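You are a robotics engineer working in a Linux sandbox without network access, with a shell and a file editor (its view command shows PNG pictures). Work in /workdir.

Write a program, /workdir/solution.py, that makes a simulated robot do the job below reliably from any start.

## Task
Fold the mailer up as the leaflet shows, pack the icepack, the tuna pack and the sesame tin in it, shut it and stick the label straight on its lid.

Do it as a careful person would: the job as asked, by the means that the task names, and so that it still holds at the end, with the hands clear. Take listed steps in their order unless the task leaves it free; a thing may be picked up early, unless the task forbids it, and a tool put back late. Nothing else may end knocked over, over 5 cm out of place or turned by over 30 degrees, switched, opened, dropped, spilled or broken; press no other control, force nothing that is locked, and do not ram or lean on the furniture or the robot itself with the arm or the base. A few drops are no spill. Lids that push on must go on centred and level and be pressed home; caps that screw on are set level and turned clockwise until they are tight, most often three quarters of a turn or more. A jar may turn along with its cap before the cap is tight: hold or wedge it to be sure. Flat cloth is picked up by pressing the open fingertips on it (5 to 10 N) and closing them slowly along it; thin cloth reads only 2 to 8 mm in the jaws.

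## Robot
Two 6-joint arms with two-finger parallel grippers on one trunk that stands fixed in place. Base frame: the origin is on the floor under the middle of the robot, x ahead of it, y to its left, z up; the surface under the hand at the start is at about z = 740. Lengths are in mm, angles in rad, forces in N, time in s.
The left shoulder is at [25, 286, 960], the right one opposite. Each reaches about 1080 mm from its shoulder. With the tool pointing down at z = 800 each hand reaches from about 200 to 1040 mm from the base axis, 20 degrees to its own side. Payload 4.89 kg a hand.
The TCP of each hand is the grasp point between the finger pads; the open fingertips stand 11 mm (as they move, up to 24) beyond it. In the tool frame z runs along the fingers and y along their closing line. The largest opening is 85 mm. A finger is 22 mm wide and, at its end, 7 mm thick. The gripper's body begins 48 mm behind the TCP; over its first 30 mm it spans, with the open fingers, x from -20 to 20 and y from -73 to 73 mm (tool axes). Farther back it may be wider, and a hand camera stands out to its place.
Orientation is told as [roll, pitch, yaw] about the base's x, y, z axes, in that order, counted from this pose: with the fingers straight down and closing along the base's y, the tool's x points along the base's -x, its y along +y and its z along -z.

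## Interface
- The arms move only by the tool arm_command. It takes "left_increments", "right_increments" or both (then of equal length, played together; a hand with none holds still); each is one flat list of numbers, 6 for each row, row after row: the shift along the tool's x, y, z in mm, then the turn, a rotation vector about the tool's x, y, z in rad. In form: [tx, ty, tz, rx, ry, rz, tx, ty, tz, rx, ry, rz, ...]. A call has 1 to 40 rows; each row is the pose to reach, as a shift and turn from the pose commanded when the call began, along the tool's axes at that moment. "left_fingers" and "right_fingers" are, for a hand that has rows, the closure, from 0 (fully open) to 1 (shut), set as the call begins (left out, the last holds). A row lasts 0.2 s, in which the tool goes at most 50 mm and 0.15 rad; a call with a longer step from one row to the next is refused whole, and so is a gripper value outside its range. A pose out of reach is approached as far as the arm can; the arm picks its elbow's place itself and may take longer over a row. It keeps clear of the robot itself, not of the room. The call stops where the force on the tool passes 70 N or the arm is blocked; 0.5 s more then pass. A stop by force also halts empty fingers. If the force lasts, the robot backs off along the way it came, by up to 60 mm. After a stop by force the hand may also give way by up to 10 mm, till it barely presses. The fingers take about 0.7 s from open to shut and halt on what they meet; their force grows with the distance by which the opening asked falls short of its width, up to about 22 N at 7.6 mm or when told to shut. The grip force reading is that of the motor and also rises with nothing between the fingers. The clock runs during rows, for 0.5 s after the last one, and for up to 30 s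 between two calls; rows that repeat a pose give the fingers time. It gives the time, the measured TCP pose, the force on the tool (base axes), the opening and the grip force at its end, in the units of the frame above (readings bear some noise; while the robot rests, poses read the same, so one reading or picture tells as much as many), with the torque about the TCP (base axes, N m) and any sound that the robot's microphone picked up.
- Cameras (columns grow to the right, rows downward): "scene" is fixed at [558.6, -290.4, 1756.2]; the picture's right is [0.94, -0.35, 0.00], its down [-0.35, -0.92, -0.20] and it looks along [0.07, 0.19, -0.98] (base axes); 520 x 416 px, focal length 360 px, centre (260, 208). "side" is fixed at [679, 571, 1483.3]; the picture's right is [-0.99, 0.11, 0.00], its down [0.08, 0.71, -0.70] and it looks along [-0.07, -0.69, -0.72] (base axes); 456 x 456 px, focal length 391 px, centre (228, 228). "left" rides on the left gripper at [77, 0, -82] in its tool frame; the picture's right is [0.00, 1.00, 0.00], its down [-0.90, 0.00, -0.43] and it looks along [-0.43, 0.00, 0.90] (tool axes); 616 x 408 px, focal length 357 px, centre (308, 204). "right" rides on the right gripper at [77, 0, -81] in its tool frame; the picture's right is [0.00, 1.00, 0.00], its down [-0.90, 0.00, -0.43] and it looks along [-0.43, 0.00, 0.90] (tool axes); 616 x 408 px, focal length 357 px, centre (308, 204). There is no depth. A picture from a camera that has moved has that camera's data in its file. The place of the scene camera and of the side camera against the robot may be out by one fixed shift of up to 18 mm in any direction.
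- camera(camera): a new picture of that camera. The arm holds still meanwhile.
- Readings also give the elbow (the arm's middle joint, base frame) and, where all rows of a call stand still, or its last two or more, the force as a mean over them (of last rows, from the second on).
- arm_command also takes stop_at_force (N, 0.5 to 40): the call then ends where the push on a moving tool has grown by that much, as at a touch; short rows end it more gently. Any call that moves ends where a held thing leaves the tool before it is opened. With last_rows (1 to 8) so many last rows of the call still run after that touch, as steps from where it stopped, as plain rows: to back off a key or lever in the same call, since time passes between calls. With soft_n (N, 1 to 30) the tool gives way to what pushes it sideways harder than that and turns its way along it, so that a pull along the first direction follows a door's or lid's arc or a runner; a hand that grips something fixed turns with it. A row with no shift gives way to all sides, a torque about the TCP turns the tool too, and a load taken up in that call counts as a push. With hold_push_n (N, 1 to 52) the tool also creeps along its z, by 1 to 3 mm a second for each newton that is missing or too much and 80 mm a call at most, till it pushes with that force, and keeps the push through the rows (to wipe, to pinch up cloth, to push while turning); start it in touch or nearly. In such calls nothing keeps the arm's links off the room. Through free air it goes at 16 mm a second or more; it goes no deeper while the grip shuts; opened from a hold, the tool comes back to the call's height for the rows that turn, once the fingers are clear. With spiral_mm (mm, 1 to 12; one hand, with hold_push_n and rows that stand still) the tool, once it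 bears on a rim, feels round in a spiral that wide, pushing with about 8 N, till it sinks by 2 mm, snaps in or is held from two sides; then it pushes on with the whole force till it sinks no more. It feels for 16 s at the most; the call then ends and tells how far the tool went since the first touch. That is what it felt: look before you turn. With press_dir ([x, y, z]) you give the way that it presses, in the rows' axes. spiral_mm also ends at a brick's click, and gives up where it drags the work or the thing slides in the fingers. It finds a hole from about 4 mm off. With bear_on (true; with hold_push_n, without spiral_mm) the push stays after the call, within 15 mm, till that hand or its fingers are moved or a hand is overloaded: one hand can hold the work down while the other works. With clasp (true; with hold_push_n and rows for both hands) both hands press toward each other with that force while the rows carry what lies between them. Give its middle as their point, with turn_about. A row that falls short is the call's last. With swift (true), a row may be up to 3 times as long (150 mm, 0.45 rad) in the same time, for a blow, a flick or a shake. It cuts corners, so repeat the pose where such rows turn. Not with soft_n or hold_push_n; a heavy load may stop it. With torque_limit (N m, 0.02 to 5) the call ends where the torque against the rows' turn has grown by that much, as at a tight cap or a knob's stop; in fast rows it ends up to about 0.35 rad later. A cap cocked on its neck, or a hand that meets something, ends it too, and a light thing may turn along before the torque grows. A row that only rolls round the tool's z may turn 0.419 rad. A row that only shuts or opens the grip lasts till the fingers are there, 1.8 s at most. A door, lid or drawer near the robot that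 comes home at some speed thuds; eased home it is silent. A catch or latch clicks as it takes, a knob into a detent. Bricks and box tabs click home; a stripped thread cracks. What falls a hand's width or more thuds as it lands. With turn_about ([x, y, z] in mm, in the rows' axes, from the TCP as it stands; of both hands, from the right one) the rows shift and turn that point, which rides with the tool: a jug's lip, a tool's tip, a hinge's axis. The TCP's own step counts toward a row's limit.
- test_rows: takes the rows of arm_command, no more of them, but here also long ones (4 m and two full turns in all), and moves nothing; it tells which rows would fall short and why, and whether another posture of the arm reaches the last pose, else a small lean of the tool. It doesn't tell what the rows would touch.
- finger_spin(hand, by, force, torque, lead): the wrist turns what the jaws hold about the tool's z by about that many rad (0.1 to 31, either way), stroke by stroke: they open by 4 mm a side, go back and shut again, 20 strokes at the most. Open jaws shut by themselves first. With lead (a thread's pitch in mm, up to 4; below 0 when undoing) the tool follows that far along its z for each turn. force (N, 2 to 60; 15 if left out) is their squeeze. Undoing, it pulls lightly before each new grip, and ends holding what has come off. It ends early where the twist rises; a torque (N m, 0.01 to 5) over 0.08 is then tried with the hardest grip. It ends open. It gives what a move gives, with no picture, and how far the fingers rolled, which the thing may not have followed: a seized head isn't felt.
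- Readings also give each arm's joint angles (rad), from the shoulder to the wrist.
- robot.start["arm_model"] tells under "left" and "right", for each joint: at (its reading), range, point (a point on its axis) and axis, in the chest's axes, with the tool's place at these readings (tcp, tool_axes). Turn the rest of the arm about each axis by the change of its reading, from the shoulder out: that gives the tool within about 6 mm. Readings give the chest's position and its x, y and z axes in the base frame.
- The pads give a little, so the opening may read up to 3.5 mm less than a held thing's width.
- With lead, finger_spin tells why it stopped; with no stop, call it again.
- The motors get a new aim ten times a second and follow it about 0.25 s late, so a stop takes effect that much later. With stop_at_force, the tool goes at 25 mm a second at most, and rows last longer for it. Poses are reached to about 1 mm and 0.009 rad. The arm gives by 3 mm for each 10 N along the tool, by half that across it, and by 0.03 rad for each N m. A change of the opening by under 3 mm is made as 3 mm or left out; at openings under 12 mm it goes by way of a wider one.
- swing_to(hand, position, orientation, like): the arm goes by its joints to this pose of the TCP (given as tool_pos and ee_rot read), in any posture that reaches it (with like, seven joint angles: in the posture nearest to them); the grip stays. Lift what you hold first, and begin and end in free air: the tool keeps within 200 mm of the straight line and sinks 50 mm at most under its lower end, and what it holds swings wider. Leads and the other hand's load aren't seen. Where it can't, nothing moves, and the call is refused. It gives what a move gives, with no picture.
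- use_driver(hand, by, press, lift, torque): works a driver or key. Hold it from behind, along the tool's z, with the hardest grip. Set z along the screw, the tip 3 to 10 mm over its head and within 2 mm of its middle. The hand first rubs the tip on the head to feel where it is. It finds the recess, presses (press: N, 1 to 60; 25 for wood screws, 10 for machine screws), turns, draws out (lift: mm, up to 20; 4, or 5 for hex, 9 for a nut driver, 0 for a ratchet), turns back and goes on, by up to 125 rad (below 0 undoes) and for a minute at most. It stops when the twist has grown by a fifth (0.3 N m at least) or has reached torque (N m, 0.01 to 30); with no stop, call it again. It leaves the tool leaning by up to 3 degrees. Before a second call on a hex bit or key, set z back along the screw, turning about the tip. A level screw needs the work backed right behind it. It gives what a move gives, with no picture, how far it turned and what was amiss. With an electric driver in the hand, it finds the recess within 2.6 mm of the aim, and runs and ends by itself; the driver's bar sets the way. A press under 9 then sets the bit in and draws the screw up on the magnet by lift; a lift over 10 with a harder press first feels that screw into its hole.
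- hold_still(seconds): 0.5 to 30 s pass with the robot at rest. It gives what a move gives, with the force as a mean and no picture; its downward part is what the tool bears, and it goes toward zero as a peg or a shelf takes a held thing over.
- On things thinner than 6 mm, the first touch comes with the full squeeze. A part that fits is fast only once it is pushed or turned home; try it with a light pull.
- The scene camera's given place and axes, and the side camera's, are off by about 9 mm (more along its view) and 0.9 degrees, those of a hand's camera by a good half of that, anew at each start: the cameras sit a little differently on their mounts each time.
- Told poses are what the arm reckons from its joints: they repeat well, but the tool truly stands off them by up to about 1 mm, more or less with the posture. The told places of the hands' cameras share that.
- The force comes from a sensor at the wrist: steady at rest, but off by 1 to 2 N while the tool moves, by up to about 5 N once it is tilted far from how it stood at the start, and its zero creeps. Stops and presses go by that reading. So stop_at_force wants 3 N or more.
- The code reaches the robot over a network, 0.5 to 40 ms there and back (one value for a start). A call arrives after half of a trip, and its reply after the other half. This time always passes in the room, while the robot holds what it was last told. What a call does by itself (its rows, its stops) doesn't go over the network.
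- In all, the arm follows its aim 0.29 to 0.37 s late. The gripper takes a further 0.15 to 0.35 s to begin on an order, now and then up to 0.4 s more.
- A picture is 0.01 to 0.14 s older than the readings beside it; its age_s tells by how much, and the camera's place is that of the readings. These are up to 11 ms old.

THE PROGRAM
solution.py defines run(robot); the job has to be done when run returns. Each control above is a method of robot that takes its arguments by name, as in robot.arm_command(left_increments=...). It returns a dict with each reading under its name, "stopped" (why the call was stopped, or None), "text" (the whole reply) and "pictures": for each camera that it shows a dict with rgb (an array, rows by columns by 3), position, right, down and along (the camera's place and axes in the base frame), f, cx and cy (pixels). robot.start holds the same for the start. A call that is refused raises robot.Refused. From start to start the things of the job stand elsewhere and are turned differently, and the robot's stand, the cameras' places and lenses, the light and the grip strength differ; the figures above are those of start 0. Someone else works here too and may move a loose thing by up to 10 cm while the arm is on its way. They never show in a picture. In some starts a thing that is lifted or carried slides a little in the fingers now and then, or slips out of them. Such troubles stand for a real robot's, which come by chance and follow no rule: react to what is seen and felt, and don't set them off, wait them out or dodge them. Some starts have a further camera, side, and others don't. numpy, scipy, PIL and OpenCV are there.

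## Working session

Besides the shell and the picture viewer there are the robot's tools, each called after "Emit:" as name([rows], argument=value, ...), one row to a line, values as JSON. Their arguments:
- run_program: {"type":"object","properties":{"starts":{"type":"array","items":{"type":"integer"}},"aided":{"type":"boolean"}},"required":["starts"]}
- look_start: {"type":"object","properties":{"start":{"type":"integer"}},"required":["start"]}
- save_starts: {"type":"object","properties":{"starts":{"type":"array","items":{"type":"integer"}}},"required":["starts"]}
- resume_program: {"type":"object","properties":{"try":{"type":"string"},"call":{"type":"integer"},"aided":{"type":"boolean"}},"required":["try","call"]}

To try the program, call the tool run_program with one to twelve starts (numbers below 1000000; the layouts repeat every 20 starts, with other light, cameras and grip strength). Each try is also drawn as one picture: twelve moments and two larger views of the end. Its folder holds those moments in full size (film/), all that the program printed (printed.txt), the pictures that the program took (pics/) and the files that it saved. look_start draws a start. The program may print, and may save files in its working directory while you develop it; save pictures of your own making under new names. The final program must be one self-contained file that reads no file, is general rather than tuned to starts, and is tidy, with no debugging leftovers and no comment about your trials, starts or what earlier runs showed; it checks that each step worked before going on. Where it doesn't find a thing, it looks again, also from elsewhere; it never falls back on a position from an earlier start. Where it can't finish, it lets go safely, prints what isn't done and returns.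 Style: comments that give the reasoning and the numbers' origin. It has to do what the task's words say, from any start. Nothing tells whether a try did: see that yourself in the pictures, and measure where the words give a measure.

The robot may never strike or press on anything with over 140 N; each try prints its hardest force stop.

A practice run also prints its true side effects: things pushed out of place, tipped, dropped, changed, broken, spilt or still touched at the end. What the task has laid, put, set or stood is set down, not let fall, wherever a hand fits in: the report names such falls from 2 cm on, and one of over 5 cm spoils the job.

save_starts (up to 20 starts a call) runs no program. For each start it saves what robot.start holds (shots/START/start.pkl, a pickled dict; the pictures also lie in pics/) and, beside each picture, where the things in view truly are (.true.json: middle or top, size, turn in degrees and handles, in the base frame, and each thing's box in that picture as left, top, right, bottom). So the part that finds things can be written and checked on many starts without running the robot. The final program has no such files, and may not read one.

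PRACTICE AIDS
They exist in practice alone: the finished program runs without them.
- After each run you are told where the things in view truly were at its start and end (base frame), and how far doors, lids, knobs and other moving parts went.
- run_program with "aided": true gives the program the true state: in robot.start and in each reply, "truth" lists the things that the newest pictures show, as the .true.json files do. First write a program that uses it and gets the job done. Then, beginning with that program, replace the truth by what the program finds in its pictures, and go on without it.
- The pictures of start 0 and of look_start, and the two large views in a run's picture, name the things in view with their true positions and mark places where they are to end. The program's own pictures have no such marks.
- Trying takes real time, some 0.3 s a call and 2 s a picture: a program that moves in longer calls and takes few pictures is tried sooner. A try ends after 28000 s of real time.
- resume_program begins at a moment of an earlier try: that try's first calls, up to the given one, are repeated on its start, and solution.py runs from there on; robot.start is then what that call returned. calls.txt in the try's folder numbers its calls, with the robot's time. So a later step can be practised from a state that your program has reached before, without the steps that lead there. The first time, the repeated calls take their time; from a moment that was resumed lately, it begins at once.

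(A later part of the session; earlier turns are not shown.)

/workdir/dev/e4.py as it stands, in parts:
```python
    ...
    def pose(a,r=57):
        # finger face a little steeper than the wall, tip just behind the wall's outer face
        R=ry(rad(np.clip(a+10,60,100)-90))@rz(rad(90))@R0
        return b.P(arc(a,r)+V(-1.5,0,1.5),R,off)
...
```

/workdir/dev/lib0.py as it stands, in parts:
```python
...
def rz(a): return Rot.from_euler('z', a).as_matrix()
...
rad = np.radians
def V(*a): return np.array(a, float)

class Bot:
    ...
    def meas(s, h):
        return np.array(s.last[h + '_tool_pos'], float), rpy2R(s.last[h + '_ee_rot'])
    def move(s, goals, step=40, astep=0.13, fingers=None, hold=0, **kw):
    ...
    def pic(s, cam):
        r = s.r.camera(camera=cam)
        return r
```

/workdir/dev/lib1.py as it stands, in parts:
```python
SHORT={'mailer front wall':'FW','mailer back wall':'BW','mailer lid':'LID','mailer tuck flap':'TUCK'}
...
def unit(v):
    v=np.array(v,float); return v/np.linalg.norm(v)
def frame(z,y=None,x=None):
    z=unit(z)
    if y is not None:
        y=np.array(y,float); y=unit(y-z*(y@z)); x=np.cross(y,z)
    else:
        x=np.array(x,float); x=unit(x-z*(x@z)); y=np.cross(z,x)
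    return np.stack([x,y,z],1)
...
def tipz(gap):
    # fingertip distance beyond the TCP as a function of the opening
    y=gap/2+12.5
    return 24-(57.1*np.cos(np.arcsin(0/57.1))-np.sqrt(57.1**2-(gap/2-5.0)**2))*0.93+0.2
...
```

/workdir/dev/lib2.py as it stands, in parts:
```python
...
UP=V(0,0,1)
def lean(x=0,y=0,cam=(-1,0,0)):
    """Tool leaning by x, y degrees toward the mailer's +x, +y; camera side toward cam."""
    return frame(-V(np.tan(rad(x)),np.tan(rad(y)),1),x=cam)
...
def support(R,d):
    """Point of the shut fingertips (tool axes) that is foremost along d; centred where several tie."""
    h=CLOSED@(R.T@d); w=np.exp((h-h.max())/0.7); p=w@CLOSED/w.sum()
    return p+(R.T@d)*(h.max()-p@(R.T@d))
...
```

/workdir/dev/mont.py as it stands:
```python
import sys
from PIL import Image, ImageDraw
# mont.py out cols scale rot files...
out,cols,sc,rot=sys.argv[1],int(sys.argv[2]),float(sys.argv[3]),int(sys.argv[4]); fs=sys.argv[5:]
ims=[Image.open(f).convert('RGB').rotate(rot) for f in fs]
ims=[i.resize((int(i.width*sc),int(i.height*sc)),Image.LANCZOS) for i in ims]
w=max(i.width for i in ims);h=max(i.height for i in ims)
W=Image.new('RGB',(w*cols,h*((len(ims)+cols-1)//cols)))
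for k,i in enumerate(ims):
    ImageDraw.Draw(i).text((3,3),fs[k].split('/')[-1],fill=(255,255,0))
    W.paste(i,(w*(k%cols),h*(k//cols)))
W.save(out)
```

View /workdir/tmp/all.png

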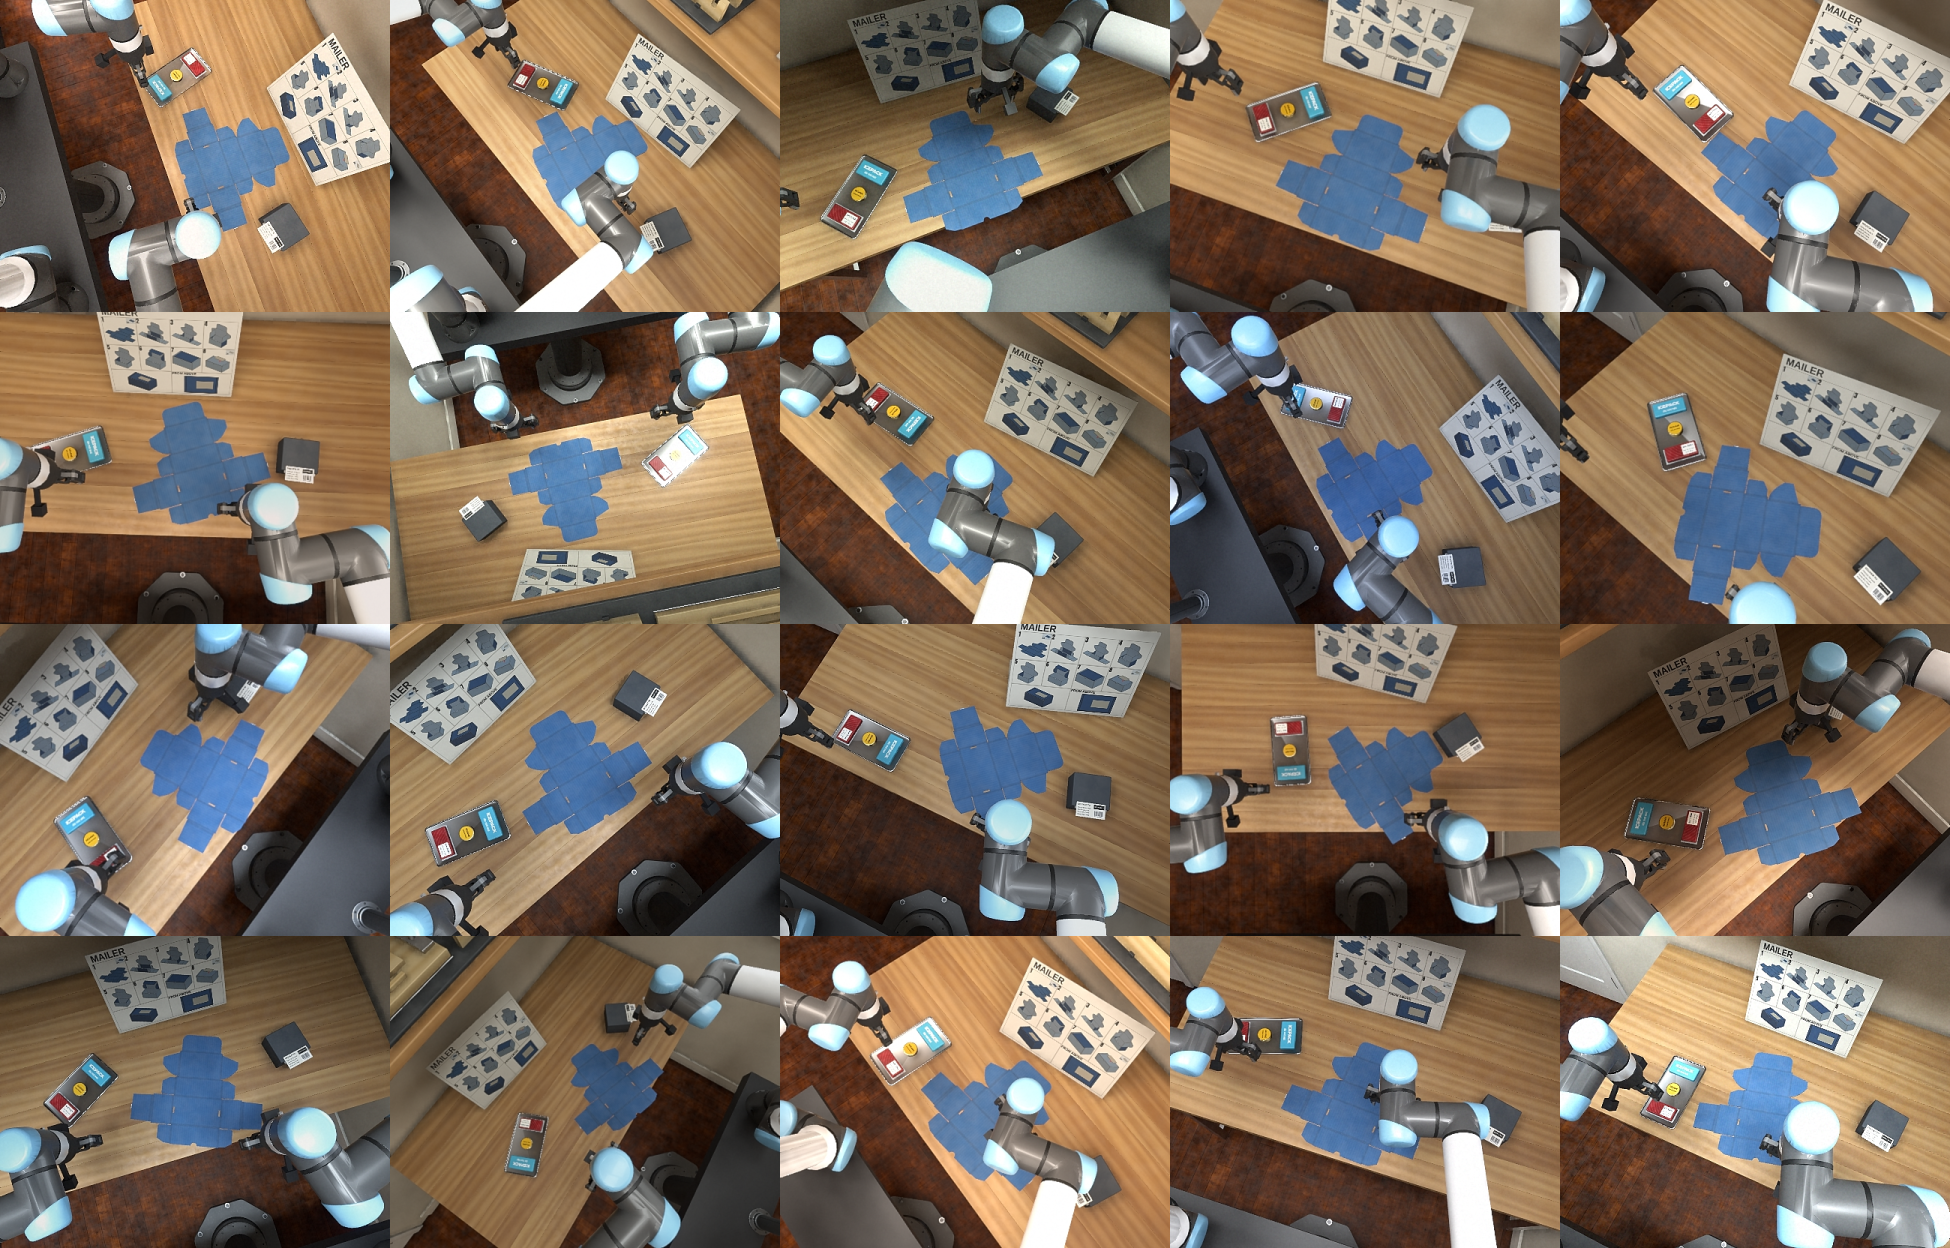

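```bash
cd /workdir; python3 - <<'E'
import json,glob,pickle,numpy as np
for k in range(20):
    T={}
    for f in sorted(glob.glob(f'shots/{k}/pics/*.true.json')):
        d=json.load(open(f))
        for t in (d if isinstance(d,list) else d.get('things',d)): T[t['name']]=t
    s=pickle.load(open(f'shots/{k}/start.pkl','rb'))
    def g(n): 
        t=T.get(n); return '-' if t is None else f"({t['centre'][0]:.0f},{t['centre'][1]:.0f},{t['yaw']:.0f})"
    m=T['mailer']
    print(k,'M',m['centre'][:2],m['yaw']+90,'tray',g('goods tray'),'label',g('label'),'L',np.round(s['left_tool_pos']),'R',np.round(s['right_tool_pos']),s['chest position'])
E
```

```text
0 M [672.0, -151.0] -1.0 tray (664,238,107) label (756,-445,-79) L [ 538.  157. 1011.] R [ 545. -318.  995.] [0.1, -0.0, 960.0]
1 M [594.0, -74.0] -13.0 tray (722,269,-156) label (624,-446,-108) L [ 624.  297. 1000.] R [ 583. -287.  994.] [-0.0, 0.1, 960.1]
2 M [442.0, 150.0] -1.0 tray (549,513,-138) label (582,-248,-59) L [ 482.  644. 1007.] R [ 558.   44. 1029.] [-0.0, -0.1, 959.8]
3 M [530.0, -29.0] -3.0 tray (742,265,-140) label (595,-463,-75) L [ 656.  356. 1008.] R [ 621. -241. 1000.] [0.0, 0.1, 960.1]
4 M [613.0, 96.0] 0.0 tray (681,461,-6) label (685,-226,-86) L [ 557.  474. 1086.] R [ 561.   -4. 1048.] [-0.0, -0.0, 960.1]
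5 M [632.0, -77.0] 17.0 tray (714,377,-161) label (657,-388,-95) L [ 596.  288. 1020.] R [ 531. -180. 1031.] [0.1, 0.0, 960.1]
6 M [729.0, -113.0] 3.0 tray (752,345,30) label (807,-489,-62) L [ 643.  263. 1057.] R [ 578. -224.  978.] [-0.1, 0.1, 960.1]
7 M [532.0, 47.0] -6.0 tray (713,425,-173) label (661,-269,-96) L [577. 381. 978.] R [ 555.  -79. 1056.] [0.2, -0.2, 959.9]
8 M [544.0, 44.0] 0.0 tray - label (666,-319,-115) L [ 496.  335. 1055.] R [ 546. -126.  978.] [-0.1, 0.1, 959.8]
9 M [696.0, 148.0] -60.0 tray (823,452,-33) label (791,-280,-101) L [ 563.  440. 1061.] R [ 550. -108. 1054.] [-0.1, 0.1, 959.9]
10 M [483.0, -58.0] 12.0 tray (693,350,-103) label (607,-350,-86) L [ 536.  343. 1040.] R [ 619. -135. 1033.] [-0.0, 0.0, 959.9]
11 M [678.0, -55.0] -8.0 tray (819,351,162) label (747,-400,-73) L [ 640.  327. 1083.] R [ 525. -196. 1040.] [0.1, -0.1, 960.2]
12 M [751.0, 49.0] -49.0 tray (680,444,179) label (760,-329,-73) L [ 572.  450. 1027.] R [ 553.  -95. 1016.] [0.0, 0.2, 960.0]
13 M [726.0, 4.0] -58.0 tray (857,304,94) label (849,-343,-57) L [722. 357. 985.] R [ 647. -155. 1034.] [-0.1, 0.2, 960.0]
14 M [513.0, -40.0] -23.0 tray - label (694,-414,-64) L [ 589.  351. 1085.] R [ 651. -173. 1007.] [-0.0, -0.1, 960.0]
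15 M [692.0, 25.0] -21.0 tray (887,405,-148) label (765,-360,-78) L [ 658.  351. 1012.] R [ 548. -115. 1073.] [-0.1, 0.0, 960.1]
16 M [607.0, -165.0] -18.0 tray - label (762,-519,-53) L [ 540.  152. 1059.] R [ 650. -331. 1000.] [-0.0, -0.1, 959.9]
17 M [514.0, 123.0] 7.0 tray (493,484,-91) label (629,-214,-100) L [ 418.  479. 1003.] R [ 560.   34. 1002.] [-0.0, -0.2, 960.0]
18 M [535.0, -27.0] -4.0 tray (738,356,-163) label (607,-457,-104) L [568. 311. 988.] R [ 540. -149. 1014.] [0.0, 0.0, 959.9]
19 M [677.0, -5.0] 13.0 tray (672,337,-90) label (765,-362,-100) L [574. 313. 980.] R [ 546. -126. 1059.] [-0.2, 0.0, 960.0]
```

```bash
cd /workdir; cat > dev/kin.py <<'E'
import numpy as np
from scipy.spatial.transform import Rotation as Rot
def rod(a,t):
    K=np.array([[0,-a[2],a[1]],[a[2],0,-a[0]],[-a[1],a[0],0]]); return np.eye(3)+np.sin(t)*K+(1-np.cos(t))*K@K
class Arm:
    def __init__(s,start,h):
        m=start['arm_model'][h]; i=[0,1,3,4,5,6]; s.i=i
        s.q0=np.array(m['at'])[i]; s.rng=np.array(m['range'])[i]
        o=np.array(start['chest position'])
        s.pt=np.array(m['point'])[i]+o; s.ax=np.array(m['axis'])[i]; s.ax/=np.linalg.norm(s.ax,axis=1)[:,None]
        s.p=np.array(m['tcp'])+o; s.R=Rot.from_matrix(np.array(m['tool_axes']).T).as_matrix()
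    def fk(s,q):
        R=np.eye(3); t=np.zeros(3); P=[];A=[]
        for k in range(6):
            P.append(R@s.pt[k]+t); A.append(R@s.ax[k])
            r=rod(s.ax[k],q[k]-s.q0[k]); t=t+R@(s.pt[k]-r@s.pt[k]); R=R@r
        return R@s.p+t,R@s.R,np.array(P),np.array(A)
    def ik(s,p,R,q,it=40):
        q=q.copy()
        for _ in range(it):
            pp,RR,P,A=s.fk(q); e=np.r_[p-pp,300*Rot.from_matrix(R@RR.T).as_rotvec()]
            if np.linalg.norm(e)<0.05: break
            J=np.vstack([np.cross(A,pp-P).T,300*A.T]); d=J.T@np.linalg.solve(J@J.T+25*np.eye(6),e)
            q=np.clip(q+d*min(1,0.3/np.abs(d).max()),s.rng[:,0],s.rng[:,1])
        return q,np.linalg.norm(e)
E
python3 - <<'E'
import sys; sys.path.insert(0,'dev')
from kin import *; import pickle
exec(open('dev/lib0.py').read()); exec(open('dev/lib1.py').read()); exec(open('dev/lib2.py').read())
s=pickle.load(open('shots/0/start.pkl','rb'))
for h in('left','right'):
    a=Arm(s,h); print(h,np.degrees(a.rng).round().tolist())
a=Arm(s,'right')
# reach of the right arm: fingertip at (x,y,790), for leans
for name,R in [('down',lean(0,0)),('back30',lean(30,0)),('back45',lean(45,0)),('right50',lean(0,-50)),('left30',lean(0,30)),('front50',lean(-50,0)),('back40right40',lean(40,-40))]:
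    o=[]
    for y in(-150,0,150):
        q=a.q0.copy(); best=None
        for x in range(350,1100,10):
            q,e=a.ik(V(x,y,790)-R@V(0,0,24),R,q)
            if e<0.5 and q[2]>0.25: best=x
        o.append(best)
    print(name,o)
E
```

```text
left [[-170.0, 170.0], [-95.0, 112.0], [2.0, 164.0], [-66.0, 273.0], [-170.0, 170.0], [-175.0, 175.0]]
right [[-170.0, 170.0], [-95.0, 112.0], [2.0, 164.0], [-66.0, 273.0], [-170.0, 170.0], [-175.0, 175.0]]
down [930, 870, 770]
back30 [780, 720, 620]
back45 [710, 650, 550]
right50 [970, 950, 890]
left30 [880, 780, 630]
front50 [1090, 1040, 940]
back40right40 [800, 770, 710]
```

```bash
cd /workdir; cat > dev/lib3.py <<'E'
W,H='W','H'
class Z(Bot):
    """Everything in the mailer's frame, mirrored so that the worker W is on the -y side and the holder H on +y."""
    def __init__(s,robot):
        super().__init__(robot); s.out=[]; s.TT={}; s.note(); s.mirror(1)
    def note(s,r=None):
        for t in (r or s.last).get('truth',[]): s.TT[t['name']]=t
    def mirror(s,m):
        s.m=m; s.S=np.diag([1.,m,1.]); s.h={W:'right',H:'left'} if m>0 else {W:'left',H:'right'}
    def setM(s,c,yaw): s.c=V(c[0],c[1],740); s.M=rz(yaw)
    def retruth(s,cam='scene'):
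        if cam: s.snap(cam)
        T={t['name']:t for t in s.last['truth']}; t=T['mailer']; yaw=rad(t['yaw']+90)
        pv=[(T[n]['pivot'],p) for n,p in (('mailer left inner wall',165),('mailer right inner wall',-165),('mailer left outer wall',88.5),('mailer right outer wall',-88.5)) if n in T and (abs(p)<100 or abs(T.get(n.replace('inner','outer'),{'now':9})['now'])<2)]
        s.setM(t['centre'],yaw)
        if len(pv)>=2 and max(p for _,p in pv)-min(p for _,p in pv)>170:
            A=np.array([q[:2] for q,_ in pv]); y=np.array([p for _,p in pv]); k=np.polyfit(y,A,1)
            s.setM((k[1]+V(*t['centre'][:2]))/2,np.arctan2(-k[0][0],k[0][1]))
        print('pose',s.c[:2].round(1),np.degrees(np.arctan2(s.M[1,0],s.M[0,0])).round(1))
    def world(s,pose): return s.c+s.M@s.S@pose[0], s.M@s.S@pose[1]@s.S
    def local(s,pose): return s.S@s.M.T@(pose[0]-s.c), s.S@s.M.T@pose[1]@s.S
    def at(s,h): return s.local(s.meas(s.h[h]))
    def aim(s,h): return s.local(s.cmd[s.h[h]])
    def tip(s,h,off=(0,0,24)): p,R=s.at(h); return p+R@np.array(off,float)
    def F(s,h): h=s.h[h]; return s.S@s.M.T@np.array(s.last.get(h+'_mean force',s.last[h+'_contact_force']))
    def gap(s,h): return s.last[s.h[h]+'_finger_gap']
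    def sync(s,h): s.cmd[s.h[h]]=s.meas(s.h[h])
    def go(s,paths,gaps=None,press=None,**kw):
        if press is not None: kw['press_dir']=[float(v) for v in s.cmd[s.h[next(iter(paths))]][1].T@s.M@s.S@unit(press)]
        n=max(len(p) for p in paths.values())
        s.move({s.h[h]:[s.world(q) for q in p+[p[-1]]*(n-len(p))] for h,p in paths.items()},fingers={s.h[h]:min(1,max(0,1-g/85.)) for h,g in (gaps or {}).items() if g is not None},**kw)
        s.note()
        if 'hold_push_n' in kw:
            for h in paths: s.sync(h)
        elif s.last['stopped'] and 'stop_at_force' not in kw: print('!! stopped',s.last['stopped'])
        else:
            for h in paths:
                e=np.linalg.norm(s.at(h)[0]-s.aim(h)[0])
                if e>12: print('!! short by',e.round(),s.last['text'][:300]); s.sync(h)
        return bool(s.last['stopped'])
    def mv(s,h,path,gap=None,**kw): return s.go({h:path},{h:gap},**kw)
    def rel(s,h,d,**kw): p,R=s.aim(h); return s.mv(h,[(p+np.array(d,float),R)],**kw)
    def hold(s,x,y,R,n=40,via=(),h=H,z=3):
        s.mv(h,list(via)+[Q((x,y,z+15),R,-UP),Q((x,y,z+7),R,-UP),Q((x,y,z+1),R,-UP)],gap=0,step=30)
        s.mv(h,[s.aim(h)],hold=8,hold_push_n=n,bear_on=True,press=-UP)
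    def unhold(s,dz=15,h=H):
        s.sync(h); s.rel(h,(0,0,dz+12),step=10); s.sync(h)
    def ang(s,k):
        if k[0] in 'WH': k={W:'RL',H:'LR'}[k[0]][s.m<0]+k[1:]
        n=[n for n,v in SHORT.items() if v==k][0]
        return s.TT[n]['now'] if n in s.TT else np.nan
    def log(s,tag,hs=(W,),off=(0,0,24)):
        r=s.last; T={t['name']:t for t in r.get('truth',[])}
        o=f"[{tag}] t={r['clock']:.0f}"
        if r['stopped']: o+=f" STOP({r['stopped'][:30]})"
        for h in hs: o+=f" |{h} {np.round(s.tip(h,off),1)} F{np.round(s.F(h),1)} g{s.gap(h)}"
        if 'mailer' in T:
            t=T['mailer']; o+=f" |M{np.round((s.S@s.M.T@(V(*t['centre'])-s.c)),0)} {t['yaw']:.0f} t{t['tilt']}"
        o+=' '+' '.join(f"{k}={T[n]['now']:.0f}" for n,k in SHORT.items() if n in T and abs(T[n]['now'])>1.5)
        for k in r:
            if 'sound' in k or 'hear' in k: o+=f" {k}:{r[k]}"
        print(o.replace('  ',' ').replace('  ',' ').replace('[ ','['))
    def snap(s,*cams):
        for c in cams:
            r=s.pic(s.h.get(c,c)); r['state']={k:v for k,v in s.last.items() if k!='pictures'}; s.out.append(r)
            if 'truth' in r: s.last['truth']=r['truth']; s.note()
    def save(s): pickle.dump(s.out,open('out.pkl','wb'))
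    def edge_lift(s,hinge,e,r,n_in,R,top,push,gap=45,via=()):
        sg=np.sign(R[:,1]@-n_in); off=(0,sg*gap/2,tipz(gap))
        edge=hinge+e*r; edge[2]=0
        s.mv(W,list(via)+[P(edge-n_in*8+UP*50,R,off),P(edge-n_in*8+UP*7,R,off)],gap=gap,step=30,hold=1)
        s.mv(W,[P(edge-n_in*8-UP*3,R,off)],step=1.5,stop_at_force=3)
        t=s.tip(W,off); z0=t[2]
        s.mv(W,[P(t+n_in*16+UP*0.2,R,off)],step=1.5,stop_at_force=3)
        print('edge lift: table',z0.round(1),'edge',((s.tip(W,off)-edge)@n_in).round(1),bool(s.last['stopped']))
        ax=np.cross(e,UP)
        def turn(a): return Rot.from_rotvec(ax*rad(a)).as_matrix()
        s.mv(W,[s.aim(W)],hold=5,hold_push_n=push,press=n_in)
        A=np.linspace(0,top,4)
        for a0,a1 in zip(A,A[1:]):
            t=s.tip(W,off)
            s.mv(W,[P(t+(turn(a)-turn(a0))@e*r,R,off) for a in np.linspace(a0,a1,5)[1:]],step=10,hold_push_n=push,press=turn((a0+a1)/2)@n_in)
        s.log('lifted',off=off)
        return off
def P(tip,R,off=(0,0,24)): return (np.array(tip,float)-R@np.array(off,float),R)
def Q(p,R,d): return P(p,R,support(R,np.array(d,float)))
def along(e,a): return e*np.cos(rad(a))+UP*np.sin(rad(a))
def inward(e,a): return -e*np.sin(rad(a))+UP*np.cos(rad(a))
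def arc(hinge,e,a,r,out=0): return hinge+along(e,a)*r-inward(e,a)*out
EX=V(1,0,0); EY=V(0,1,0)
E
cat > dev/s1.py <<'E'
def back_wall(b):
    e=EX; Hn=V(51.5,-102,1.5); RH=lean(0,50)
    n_in=unit((-0.945,0.326,0)); R=frame(-unit(UP-n_in*np.tan(rad(5))),x=(-0.326,-0.945,0))
    b.go({H:[Q((-10,140,100),RH,-UP)],W:[Q((190,-105,120),R,-UP)]},{H:0,W:45})
    b.hold(-10,156,RH,45)
    off=b.edge_lift(Hn,e,155.5,n_in,R,39,5)
    R2=lean(10,-10,(0,-1,0))
    def Ra(a): return Slerp([0,1],Rot.from_matrix([R,R2]))(np.clip((a-55)/35,0,1)).as_matrix()
    t=b.tip(W,off)-Hn; r0=np.hypot(t[0],t[2]); y0=t[1]; print(r0,y0)
    def ps(a): return P(arc(Hn+EY*y0*np.interp(a,(60,90),(1,0)),e,a,np.interp(a,(39,55,90),(r0,r0-2,135)),np.interp(a,(55,90),(0,1.5))),Ra(a),off)
    a=39
    for A in (60,90,120):
        b.mv(W,[ps(x) for x in np.arange(a+3,A+1,3)],step=12,hold=1); b.log(A,off=off); a=A
    b.snap('side')
    b.mv(W,[ps(x) for x in np.arange(114,83,-6)]+[P(arc(Hn,e,x,135,1.5),Ra(x),off) for x in (76,68,60,52)],step=20,hold=1); b.log('back',off=off)
    b.rel(W,(20,-70,10)); b.log('free')
    def Rp(a): return lean(np.interp(a,(60,110,150),(15,15,0)),-20,(0,-1,0))
    def push(a,r=140,y=-98,out=1.5): return Q(arc(V(51.5,y,1.5),e,a,r,out),Rp(a),inward(e,max(a,75)))
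    b.mv(W,[push(45,y=-175)],gap=0,hold=2)
    b.mv(W,[push(a) for a in np.arange(45,117,6)],step=20,hold=1); b.log('116')
    b.mv(W,[push(116,135,-50),push(116,80,0),push(116,60,0)],step=20,hold=1); b.log('slid'); b.snap('side')
    a=116
    for A in (140,152,160):
        b.mv(W,[push(x,60,0) for x in np.arange(a+4,A+1,4)],step=6,hold=3); b.log(A); a=A
    b.snap('side')
    b.mv(W,[push(a,60,0) for a in np.arange(154,115,-6)]+[push(116,80,0),push(116,135,-50),push(116)]+[push(a) for a in np.arange(110,69,-8)]+[push(70,y=-175)],step=15,hold=1)
    b.log('done'); b.snap('scene','side'); b.log('done')
E
cat > dev/e6.py <<'E'
def run(robot):
    b = Z(robot); b.retruth(None)
    back_wall(b)
    b.save()
E
cat > dev/mk <<'E'
#!/bin/bash
cd /workdir; cat dev/lib0.py dev/lib1.py dev/lib2.py dev/lib3.py dev/s*.py dev/$1.py > solution.py; python3 -m py_compile solution.py
E
chmod +x dev/mk; dev/mk e6
```

```text
(no output)
```

Emit:
run_program(starts=[3], aided=true)

```text
start 3: the program ran to its end; ended at 55 s after 27 calls; force stops 0; side effects: kit box left side is still touched; picture: runs/016_start3/film.png
truly, at the start (base frame, mm): mailer middle [530.0, -29.0, 741.0], turned -93.0 degrees; icepack middle [795.0, 201.0, 752.0], turned -140.0 degrees; mailer inside top [534.0, -29.0, 743.0], turned -93.0 degrees; tuna pack middle [689.0, 328.0, 752.0], turned -140.0 degrees; sesame tin middle [742.0, 265.0, 752.0], turned -140.0 degrees; label middle [595.0, -463.0, 815.0], turned -75.0 degrees; mailer right back ear middle [609.0, -141.0, 741.0], turned to 0.0 degrees (shut 90.0, open 0.0); mailer right inner wall middle [520.0, -228.0, 741.0], turned to -0.0 degrees (shut 90.0, open 0.0); mailer right wall top middle [521.0,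 -191.0, 741.0], turned to -0.0 degrees (shut 90.0, open 0.0); mailer right lid wing middle [695.0, -141.0, 741.0], turned to 0.0 degrees (shut 90.0, open 0.0); mailer right outer wall middle [523.0, -153.0, 741.0], turned to -0.0 degrees (shut 90.0, open 0.0); goods tray middle [742.0, 265.0, 744.0], turned -140.0 degrees; label feeder middle [653.0, -447.0, 777.0], turned -75.0 degrees; mailer back wall middle [616.0, -34.0, 741.0], turned to -0.0 degrees (shut 90.0, open 0.0); mailer right front ear middle [439.0, -132.0, 741.0], turned to -0.0 degrees (shut 90.0, open 0.0); mailer lid middle [701.0, -38.0, 741.0], turned to -0.0 degrees (shut 90.0, open 0.0)
truly, at the end (base frame, mm): mailer middle [530.0, -29.0, 742.0], turned -93.0 degrees; icepack middle [795.0, 201.0, 752.0], turned -140.0 degrees; mailer inside top [533.0, -30.0, 743.0], turned -93.0 degrees; tuna pack middle [689.0, 328.0, 752.0], turned -140.0 degrees; sesame tin middle [742.0, 265.0, 752.0], turned -140.0 degrees; label middle [595.0, -463.0, 815.0], turned -75.0 degrees; mailer left wall top middle [539.0, 132.0, 741.0], turned to 1.1 degrees (shut 90.0, open 0.0); mailer left inner wall middle [541.0, 170.0, 742.0], turned to -0.0 degrees (shut 90.0, open 0.0); mailer left outer wall middle [537.0, 94.0, 741.0], turned to -0.1 degrees (shut 90.0, open 0.0); mailer left front ear middle [451.0, 83.0, 742.0], turned to 0.9 degrees (shut 90.0, open 0.0); mailer left back ear middle [620.0, 73.0, 749.0], turned to 0.0 degrees (shut 90.0, open 0.0); mailer right lid wing middle [688.0, -142.0, 777.0], turned to 0.5 degrees (shut 90.0, open 0.0); mailer right back ear middle [607.0, -142.0, 749.0], turned to -0.0 degrees (shut 90.0, open 0.0); mailer front wall middle [443.0, -24.0, 742.0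], turned to 0.0 degrees (shut 90.0, open 0.0); mailer right wall top middle [520.0, -191.0, 742.0], turned to -0.0 degrees (shut 90.0, open 0.0); mailer right inner wall middle [518.0, -228.0, 742.0], turned to -0.0 degrees (shut 90.0, open 0.0)
truly, parts that move: mailer right back ear turns from 90 (shut) to 0 (open) degrees: 0 at the start, 0 to 0 on the way, -0 at the end; mailer right inner wall turns from 90 (shut) to 0 (open) degrees: -0 at the start, -0 to -0 on the way, -0 at the end; mailer right wall top turns from 90 (shut) to 0 (open) degrees: -0 at the start, -0 to -0 on the way, -0 at the end; mailer right lid wing turns from 90 (shut) to 0 (open) degrees: 0 at the start, 0 to 6.4 on the way, 0.5 at the end; mailer right outer wall turns from 90 (shut) to 0 (open) degrees: -0 at the start, -0 to -0 on the way, 0 at the end; mailer back wall turns from 90 (shut) to 0 (open) degrees: -0 at the start, -0 to 30.3 on the way, 12.7 at the end; mailer right front ear turns from 90 (shut) to 0 (open) degrees: -0 at the start, -0 to -0 on the way, 0 at the end; mailer lid turns from 90 (shut) to 0 (open) degrees: -0 at the start, -0 to 19.4 on the way, 11.4 at the end
pose [530. -29.] -3.0
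edge lift: table 1.0 edge 0.3 True
[lifted] t=20 |W [170.5 -101.2 99. ] F[4.9 -2.9 0.9] g46.1 |M[-1. -0. 2.] -93 t0 BW=30 LID=12 Rwing=6
153.83775695054186 0.7713372621978749
[60] t=22 |W [127.8 -101.9 133.7] F[6. -3.1 7. ] g46.4 |M[-1. -0. 2.] -93 t0 LID=19 Rwing=6
[90] t=25 |W [51.9 -101.6 136.4] F[0.5 0.1 0.5] g45.2 |M[-1. -0. 2.] -93 t0 
[120] t=28 |W [-16. -101.6 119.2] F[-0.1 0.5 0. ] g45.2 |M[-1. -0. 2.] -93 t0 
[back] t=31 |W [134.5 -101.9 106.2] F[-0.1 0.6 0.5] g45.2 |M[-1. -0. 2.] -93 t0 BW=13 LID=11
[free] t=32 |W [132.7 -164.1 115.1] F[0.2 0.5 0. ] g45.2 |M[-1. -0. 2.] -93 t0 BW=13
[116] t=38 |W [12.1 -88.3 127.4] F[0.9 0.8 -0.1] g0.0 |M[-1. -0. 2.] -93 t0 
[slid] t=41 |W [35.1 9.4 51.8] F[-0. 0.9 0.7] g0.0 |M[-1. -0. 2.] -93 t0 BW=13 LID=11
[140] t=43 |W [11.7 9.8 43.7] F[0.3 0.9 0.8] g0.0 |M[-1. -0. 2.] -93 t0 BW=13 LID=11
[152] t=45 |W [3.7 10.2 34.3] F[-0. 0.2 1. ] g0.0 |M[-1. -0. 2.] -93 t0 BW=13
[160] t=47 |W [0.2 10.1 27.2] F[-0.1 0.8 1. ] g0.0 |M[-1. -0. 2.] -93 t0 BW=13
[done] t=55 |W [110.3 -172. 122.3] F[-0.6 1.5 0.7] g0.0 |M[0. 0. 2.] -93 t0 
[done] t=55 |W [110.3 -172. 122.3] F[-0.6 1.5 0.7] g0.0 |M[0. 0. 2.] -93 t0
```

```bash
cd /workdir; cat > dev/s1.py <<'E'
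def back_wall(b):
    e=EX; Hn=V(51.5,-102,1.5); RH=lean(0,50)
    n_in=unit((-0.945,0.326,0)); R=frame(-unit(UP-n_in*np.tan(rad(5))),x=(0.326,0.945,0))
    b.go({H:[Q((-10,140,100),RH,-UP)],W:[Q((120,-150,180),lean(0,0,(-1,1,0)),-UP)]},{H:0,W:45})
    b.hold(-10,156,RH,45)
    off=b.edge_lift(Hn,e,155.5,n_in,R,51,5,via=[Q((190,-105,120),R,-UP)])
    b.rel(W,along(e,51)*12,step=6); b.rel(W,(30,-40,10),gap=0); b.log('free')
    def Rp(a): return lean(np.interp(a,(40,90,125,150),(0,15,12,0)),np.interp(a,(50,110),(-50,-20)),(0,1,0))
    def push(a,r=195,y=-50,out=1.5): return Q(arc(V(51.5,y,1.5),e,a,r,out),Rp(a),inward(e,max(a,90)))
    def under(a): return P(arc(V(51.5,np.interp(a,(40,90),(-58,-50)),1.5),e,a,195,14),Rp(a))
    b.mv(W,[P((246,-105,100),Rp(0)),P((246,-95,16),Rp(0)),P((246,-58,16),Rp(0))],step=25,hold=1); b.log('under'); b.snap('side')
    b.mv(W,[under(a) for a in np.arange(12,86,6)]+[push(a) for a in np.arange(90,121,6)],step=25,hold=1); b.log('120'); b.snap('side')
    b.mv(W,[push(120,150,-30),push(120,80,0),push(120,58,0)],step=20,hold=1); b.log('slid'); b.snap('side')
    a=120
    for A in (140,152,160):
        b.mv(W,[push(x,58,0) for x in np.arange(a+4,A+1,4)],step=6,hold=3); b.log(A); a=A
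    b.snap('side')
    b.mv(W,[push(a,58,0) for a in np.arange(154,119,-6)]+[push(120,80,0),push(120,150,-30),push(120)]+[push(a) for a in np.arange(112,79,-8)]+[push(80,y=-130)],step=20,hold=1)
    b.log('done'); b.snap('scene','side'); b.log('done')
E
dev/mk e6
```

```text
(no output)
```

Emit:
run_program(starts=[3], aided=true)

```text
start 3: the program ran to its end; ended at 51 s after 25 calls; force stops 0; side effects: kit box left side is still touched; picture: runs/017_start3/film.png
truly, at the start (base frame, mm): mailer middle [530.0, -29.0, 741.0], turned -93.0 degrees; icepack middle [795.0, 201.0, 752.0], turned -140.0 degrees; mailer inside top [534.0, -29.0, 743.0], turned -93.0 degrees; tuna pack middle [689.0, 328.0, 752.0], turned -140.0 degrees; sesame tin middle [742.0, 265.0, 752.0], turned -140.0 degrees; label middle [595.0, -463.0, 815.0], turned -75.0 degrees; mailer right back ear middle [609.0, -141.0, 741.0], turned to 0.0 degrees (shut 90.0, open 0.0); mailer right inner wall middle [520.0, -228.0, 741.0], turned to -0.0 degrees (shut 90.0, open 0.0); mailer right wall top middle [521.0, -191.0, 741.0], turned to -0.0 degrees (shut 90.0, open 0.0); mailer right lid wing middle [695.0, -141.0, 741.0], turned to 0.0 degrees (shut 90.0, open 0.0); mailer right outer wall middle [523.0, -153.0, 741.0], turned to -0.0 degrees (shut 90.0, open 0.0); goods tray middle [742.0, 265.0, 744.0], turned -140.0 degrees; label feeder middle [653.0, -447.0, 777.0], turned -75.0 degrees; mailer back wall middle [616.0, -34.0, 741.0], turned to -0.0 degrees (shut 90.0, open 0.0); mailer right front ear middle [439.0, -132.0, 741.0], turned to -0.0 degrees (shut 90.0, open 0.0); mailer lid middle [701.0, -38.0, 741.0], turned to -0.0 degrees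 (shut 90.0, open 0.0)
truly, at the end (base frame, mm): mailer middle [529.0, -30.0, 742.0], turned -94.0 degrees; icepack middle [795.0, 201.0, 752.0], turned -140.0 degrees; mailer inside top [533.0, -30.0, 743.0], turned -94.0 degrees; tuna pack middle [689.0, 328.0, 752.0], turned -140.0 degrees; sesame tin middle [742.0, 265.0, 752.0], turned -140.0 degrees; label middle [595.0, -463.0, 815.0], turned -75.0 degrees; mailer left wall top middle [539.0, 132.0, 742.0], turned to 2.5 degrees (shut 90.0, open 0.0); mailer left inner wall middle [541.0, 169.0, 743.0], turned to -0.0 degrees (shut 90.0, open 0.0); mailer left outer wall middle [537.0, 94.0, 741.0], turned to -0.1 degrees (shut 90.0, open 0.0); mailer left back ear middle [596.0, 74.0, 774.0], turned to -10.4 degrees (shut 90.0, open 0.0); mailer left front ear middle [451.0, 83.0, 742.0], turned to 1.1 degrees (shut 90.0, open 0.0); mailer right lid wing middle [589.0, -136.0, 860.0], turned to 1.0 degrees (shut 90.0, open 0.0); mailer tuck flap middle [604.0, -34.0, 941.0], turned to 0.3 degrees (shut 90.0, open 0.0); mailer left lid wing middle [602.0, 69.0, 860.0], turned to -0.0 degrees (shut 90.0, open 0.0); mailer lid middle [595.0, -34.0, 861.0], turned to 1.4 degrees (shut 90.0, open 0.0); mailer back wall middle [585.0, -33.0, 776.0], turned to 82.2 degrees (shut 90.0, open 0.0)
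truly, parts that move: mailer right back ear turns from 90 (shut) to 0 (open) degrees: 0 at the start, -26.4 to 0 on the way, -26.4 at the end; mailer right inner wall turns from 90 (shut) to 0 (open) degrees: -0 at the start, -0 to -0 on the way, -0 at the end; mailer right wall top turns from 90 (shut) to 0 (open) degrees: -0 at the start, -0 to -0 on the way, -0 at the end; mailer right lid wing turns from 90 (shut) to 0 (open) degrees: 0 at the start, 0 to 6.3 on the way, 1 at the end; mailer right outer wall turns from 90 (shut) to 0 (open) degrees: -0 at the start, -0 to -0 on the way, -0 at the end; mailer back wall turns from 90 (shut) to 0 (open) degrees: -0 at the start, -0 to 148.6 on the way, 82.2 at the end; mailer right front ear turns from 90 (shut) to 0 (open) degrees: -0 at the start, -0 to -0 on the way, -0 at the end; mailer lid turns from 90 (shut) to 0 (open) degrees: -0 at the start, -2 to 12.3 on the way, 1.4 at the end
pose [530. -29.] -3.0
edge lift: table 0.9 edge 0.4 True
[lifted] t=24 |W [147.4 -101.5 122.1] F[4.2 -3.2 1.2] g46.1 |M[0. 0. 2.] -93 t0 BW=42 LID=12 Rwing=6
[free] t=27 |W [162.9 -133.1 140.2] F[-0.6 0.6 0.1] g0.0 |M[0. 0. 2.] -93 t0 BW=10
[under] t=30 |W [243.6 -56.2 14.3] F[-0.4 1.1 0.4] g0.0 |M[0. 0. 2.] -93 t0 BW=14
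[120] t=35 |W [-35.7 -41.6 168.6] F[1.5 0.9 0.4] g0.0 |M[0. 0. 2.] -93 t0 BW=115 LID=8 Ltop=3
[slid] t=38 |W [31.4 8.7 50.4] F[1.1 1.1 2.3] g0.0 |M[0. 0. 2.] -93 t0 BW=120 Ltop=3
[140] t=40 |W [14.2 8.3 43.7] F[6.2 1. 2.6] g0.0 |M[-1. -0. 2.] -93 t0 BW=138 Lbe=-4 Ltop=2 Rbe=-4
[152] t=42 |W [9.3 8.5 38.5] F[11.2 0.6 12.4] g0.0 |M[-1. -1. 2.] -94 t0 BW=144 Lbe=-15 Ltop=2 Rbe=-15
[160] t=44 |W [6.7 8.3 34.9] F[11.2 -0.4 20.8] g0.0 |M[-1. -1. 1.] -94 t0 BW=149 Lbe=-26 Ltop=2 Rbe=-26
[done] t=51 |W [98.8 -121.2 188. ] F[-0.4 1.3 -0.1] g0.0 |M[-1. -1. 2.] -94 t0 BW=82 Lbe=-10 Ltop=2
[done] t=51 |W [98.8 -121.2 188. ] F[-0.4 1.3 -0.1] g0.0 |M[-1. -1. 2.] -94 t0 BW=82 Lbe=-10 Ltop=2
```

```bash
cd /workdir; python3 dev/mont.py tmp/m.png 3 1.0 0 runs/017_start3/pics/0[1-9]*_side.png; cat runs/017_start3/calls.txt | tr '\n' ';'
```

```text
1 2.3 s arm_command;2 4.0 s arm_command;3 6.5 s arm_command;4 11.0 s arm_command;5 13.0 s arm_command;6 15.3 s arm_command;7 17.1 s arm_command;8 19.4 s arm_command;9 21.7 s arm_command;10 24.0 s arm_command;11 25.0 s arm_command;12 26.7 s arm_command;13 30.4 s arm_command;14 30.4 s camera;15 35.1 s arm_command;16 35.2 s camera;17 37.9 s arm_command;18 37.9 s camera;19 40.2 s arm_command;20 42.0 s arm_command;21 43.7 s arm_command;22 43.8 s camera;23 50.6 s arm_command;24 50.7 s camera;25 50.7 s camera;
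```

View /workdir/tmp/m.png

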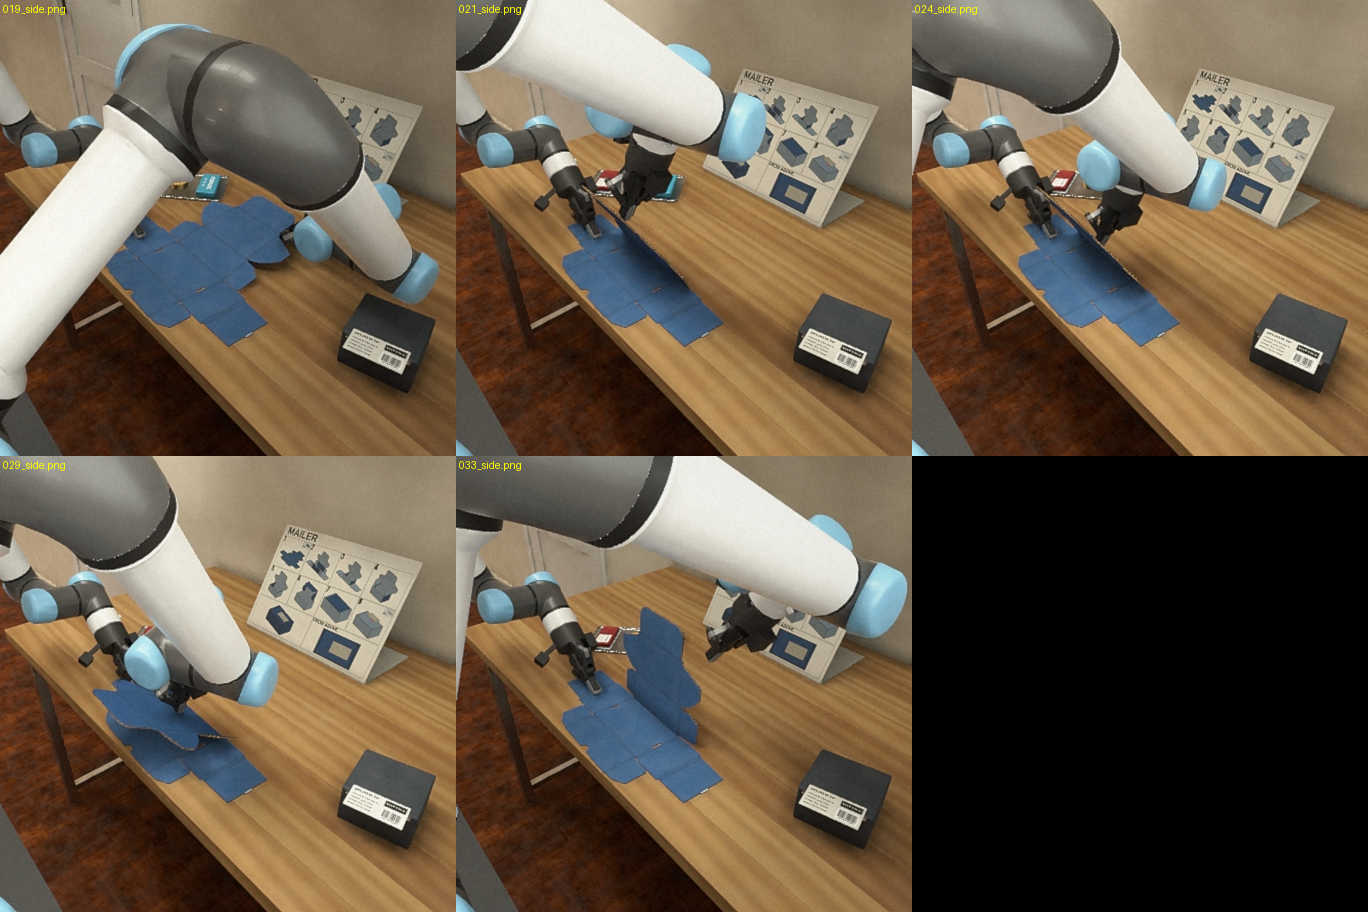

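```bash
cd /workdir; cat > dev/s2.py <<'E'
def front_wall(b,peak=168):
    e=-EX; y=40; Hn=V(-51.5,y,1.5)
    R=lean(-5,0,(0,-1,0))
    p,_=b.aim(W)
    b.mv(W,[Q((60,-190,190),lean(0,-15,(-1,1,0)),-UP),Q((-80,-120,170),lean(0,0,(-1,0,0)),-UP)],gap=47)
    off=b.edge_lift(Hn,e,70.5,EX,R,39,12,gap=47)
    b.rel(W,along(e,39)*14,step=7); b.log('free',off=off)
    def Rp(a): return lean(np.interp(a,(50,85,110,150),(-30,-5,-5,-22)),0,(0,-1,0))
    def push(a,off,r=56,y=0): return P(arc(V(-51.5,y,1.5),e,a,r,1.5),Rp(a),off)
    b.mv(W,[P((-135,30,30),Rp(0),off),P((-133,30,5),Rp(0),off),P((-112,30,5),Rp(0),off)],step=12)
    b.mv(W,[push(a,off,np.interp(a,(10,40),(60,56)),np.interp(a,(30,80),(30,0))) for a in np.arange(10,96,7)],step=12,hold=1); b.log('94',off=off)
    b.mv(W,[b.aim(W)],gap=24,hold=3); off=(0,np.sign(off[1])*12,tipz(24)); a=104
    for A in (140,152,160,peak):
        b.mv(W,[push(x,off) for x in np.arange(a+4,A+1,4)],step=6,hold=3); b.log(A,off=off); a=A
    b.snap('side')
    b.mv(W,[push(a,off) for a in np.arange(peak-6,77,-6)],step=10,hold=1); b.log('rel',off=off)
    b.rel(W,(-10,0,60)); b.log('done')
def ear(b,sx,peak=160,r=34,z=15):
    """sx=+1 back ear, -1 front ear, on the worker's side."""
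    def ps(t,r=r,out=1.5,dz=0):
        d=V(-sx*np.sin(rad(t)),-np.cos(rad(t)),0); n=V(sx*np.cos(rad(t)),-np.sin(rad(t)),0)
        R=lean(sx*np.interp(t,(0,90,160),(20,0,-10)),-55,(-1,0,0))
        c=V(sx*52.5,-85,z+dz)+d*r+n*out
        s=support(R,-n); tip=R@(V(0,0,22)-s)
        c[2]-=tip[2]
        return P(c,R,s)
    p,R=ps(-50)
    b.mv(W,[(p+V(0,-70,110),R),(p+V(0,-30,30),R),(p,R)],gap=0)
    b.mv(W,[ps(t) for t in np.arange(-40,91,10)],step=12,hold=1); b.log('90')
    b.mv(W,[ps(t) for t in np.linspace(100,peak,8)],step=12,hold=3); b.log(peak); b.snap('side')
    b.mv(W,[ps(t) for t in np.linspace(peak-10,70,9)],step=12,hold=1)
    b.rel(W,(0,-70,50)); b.log('ear')
E
cat > dev/e7.py <<'E'
def run(robot):
    b = Z(robot); b.setM((529.3,-30),rad(-3.6))
    front_wall(b)
    b.unhold(); RH=lean(0,50); b.hold(0,68,RH,30)
    b.mv(W,[Q((-100,-200,170),lean(0,-30),-UP),Q((40,-220,150),lean(0,-50),-UP)],gap=0)
    ear(b,1); ear(b,-1)
    b.snap('scene','side'); b.log('end')
    b.save()
E
dev/mk e7
```

```text
(no output)
```

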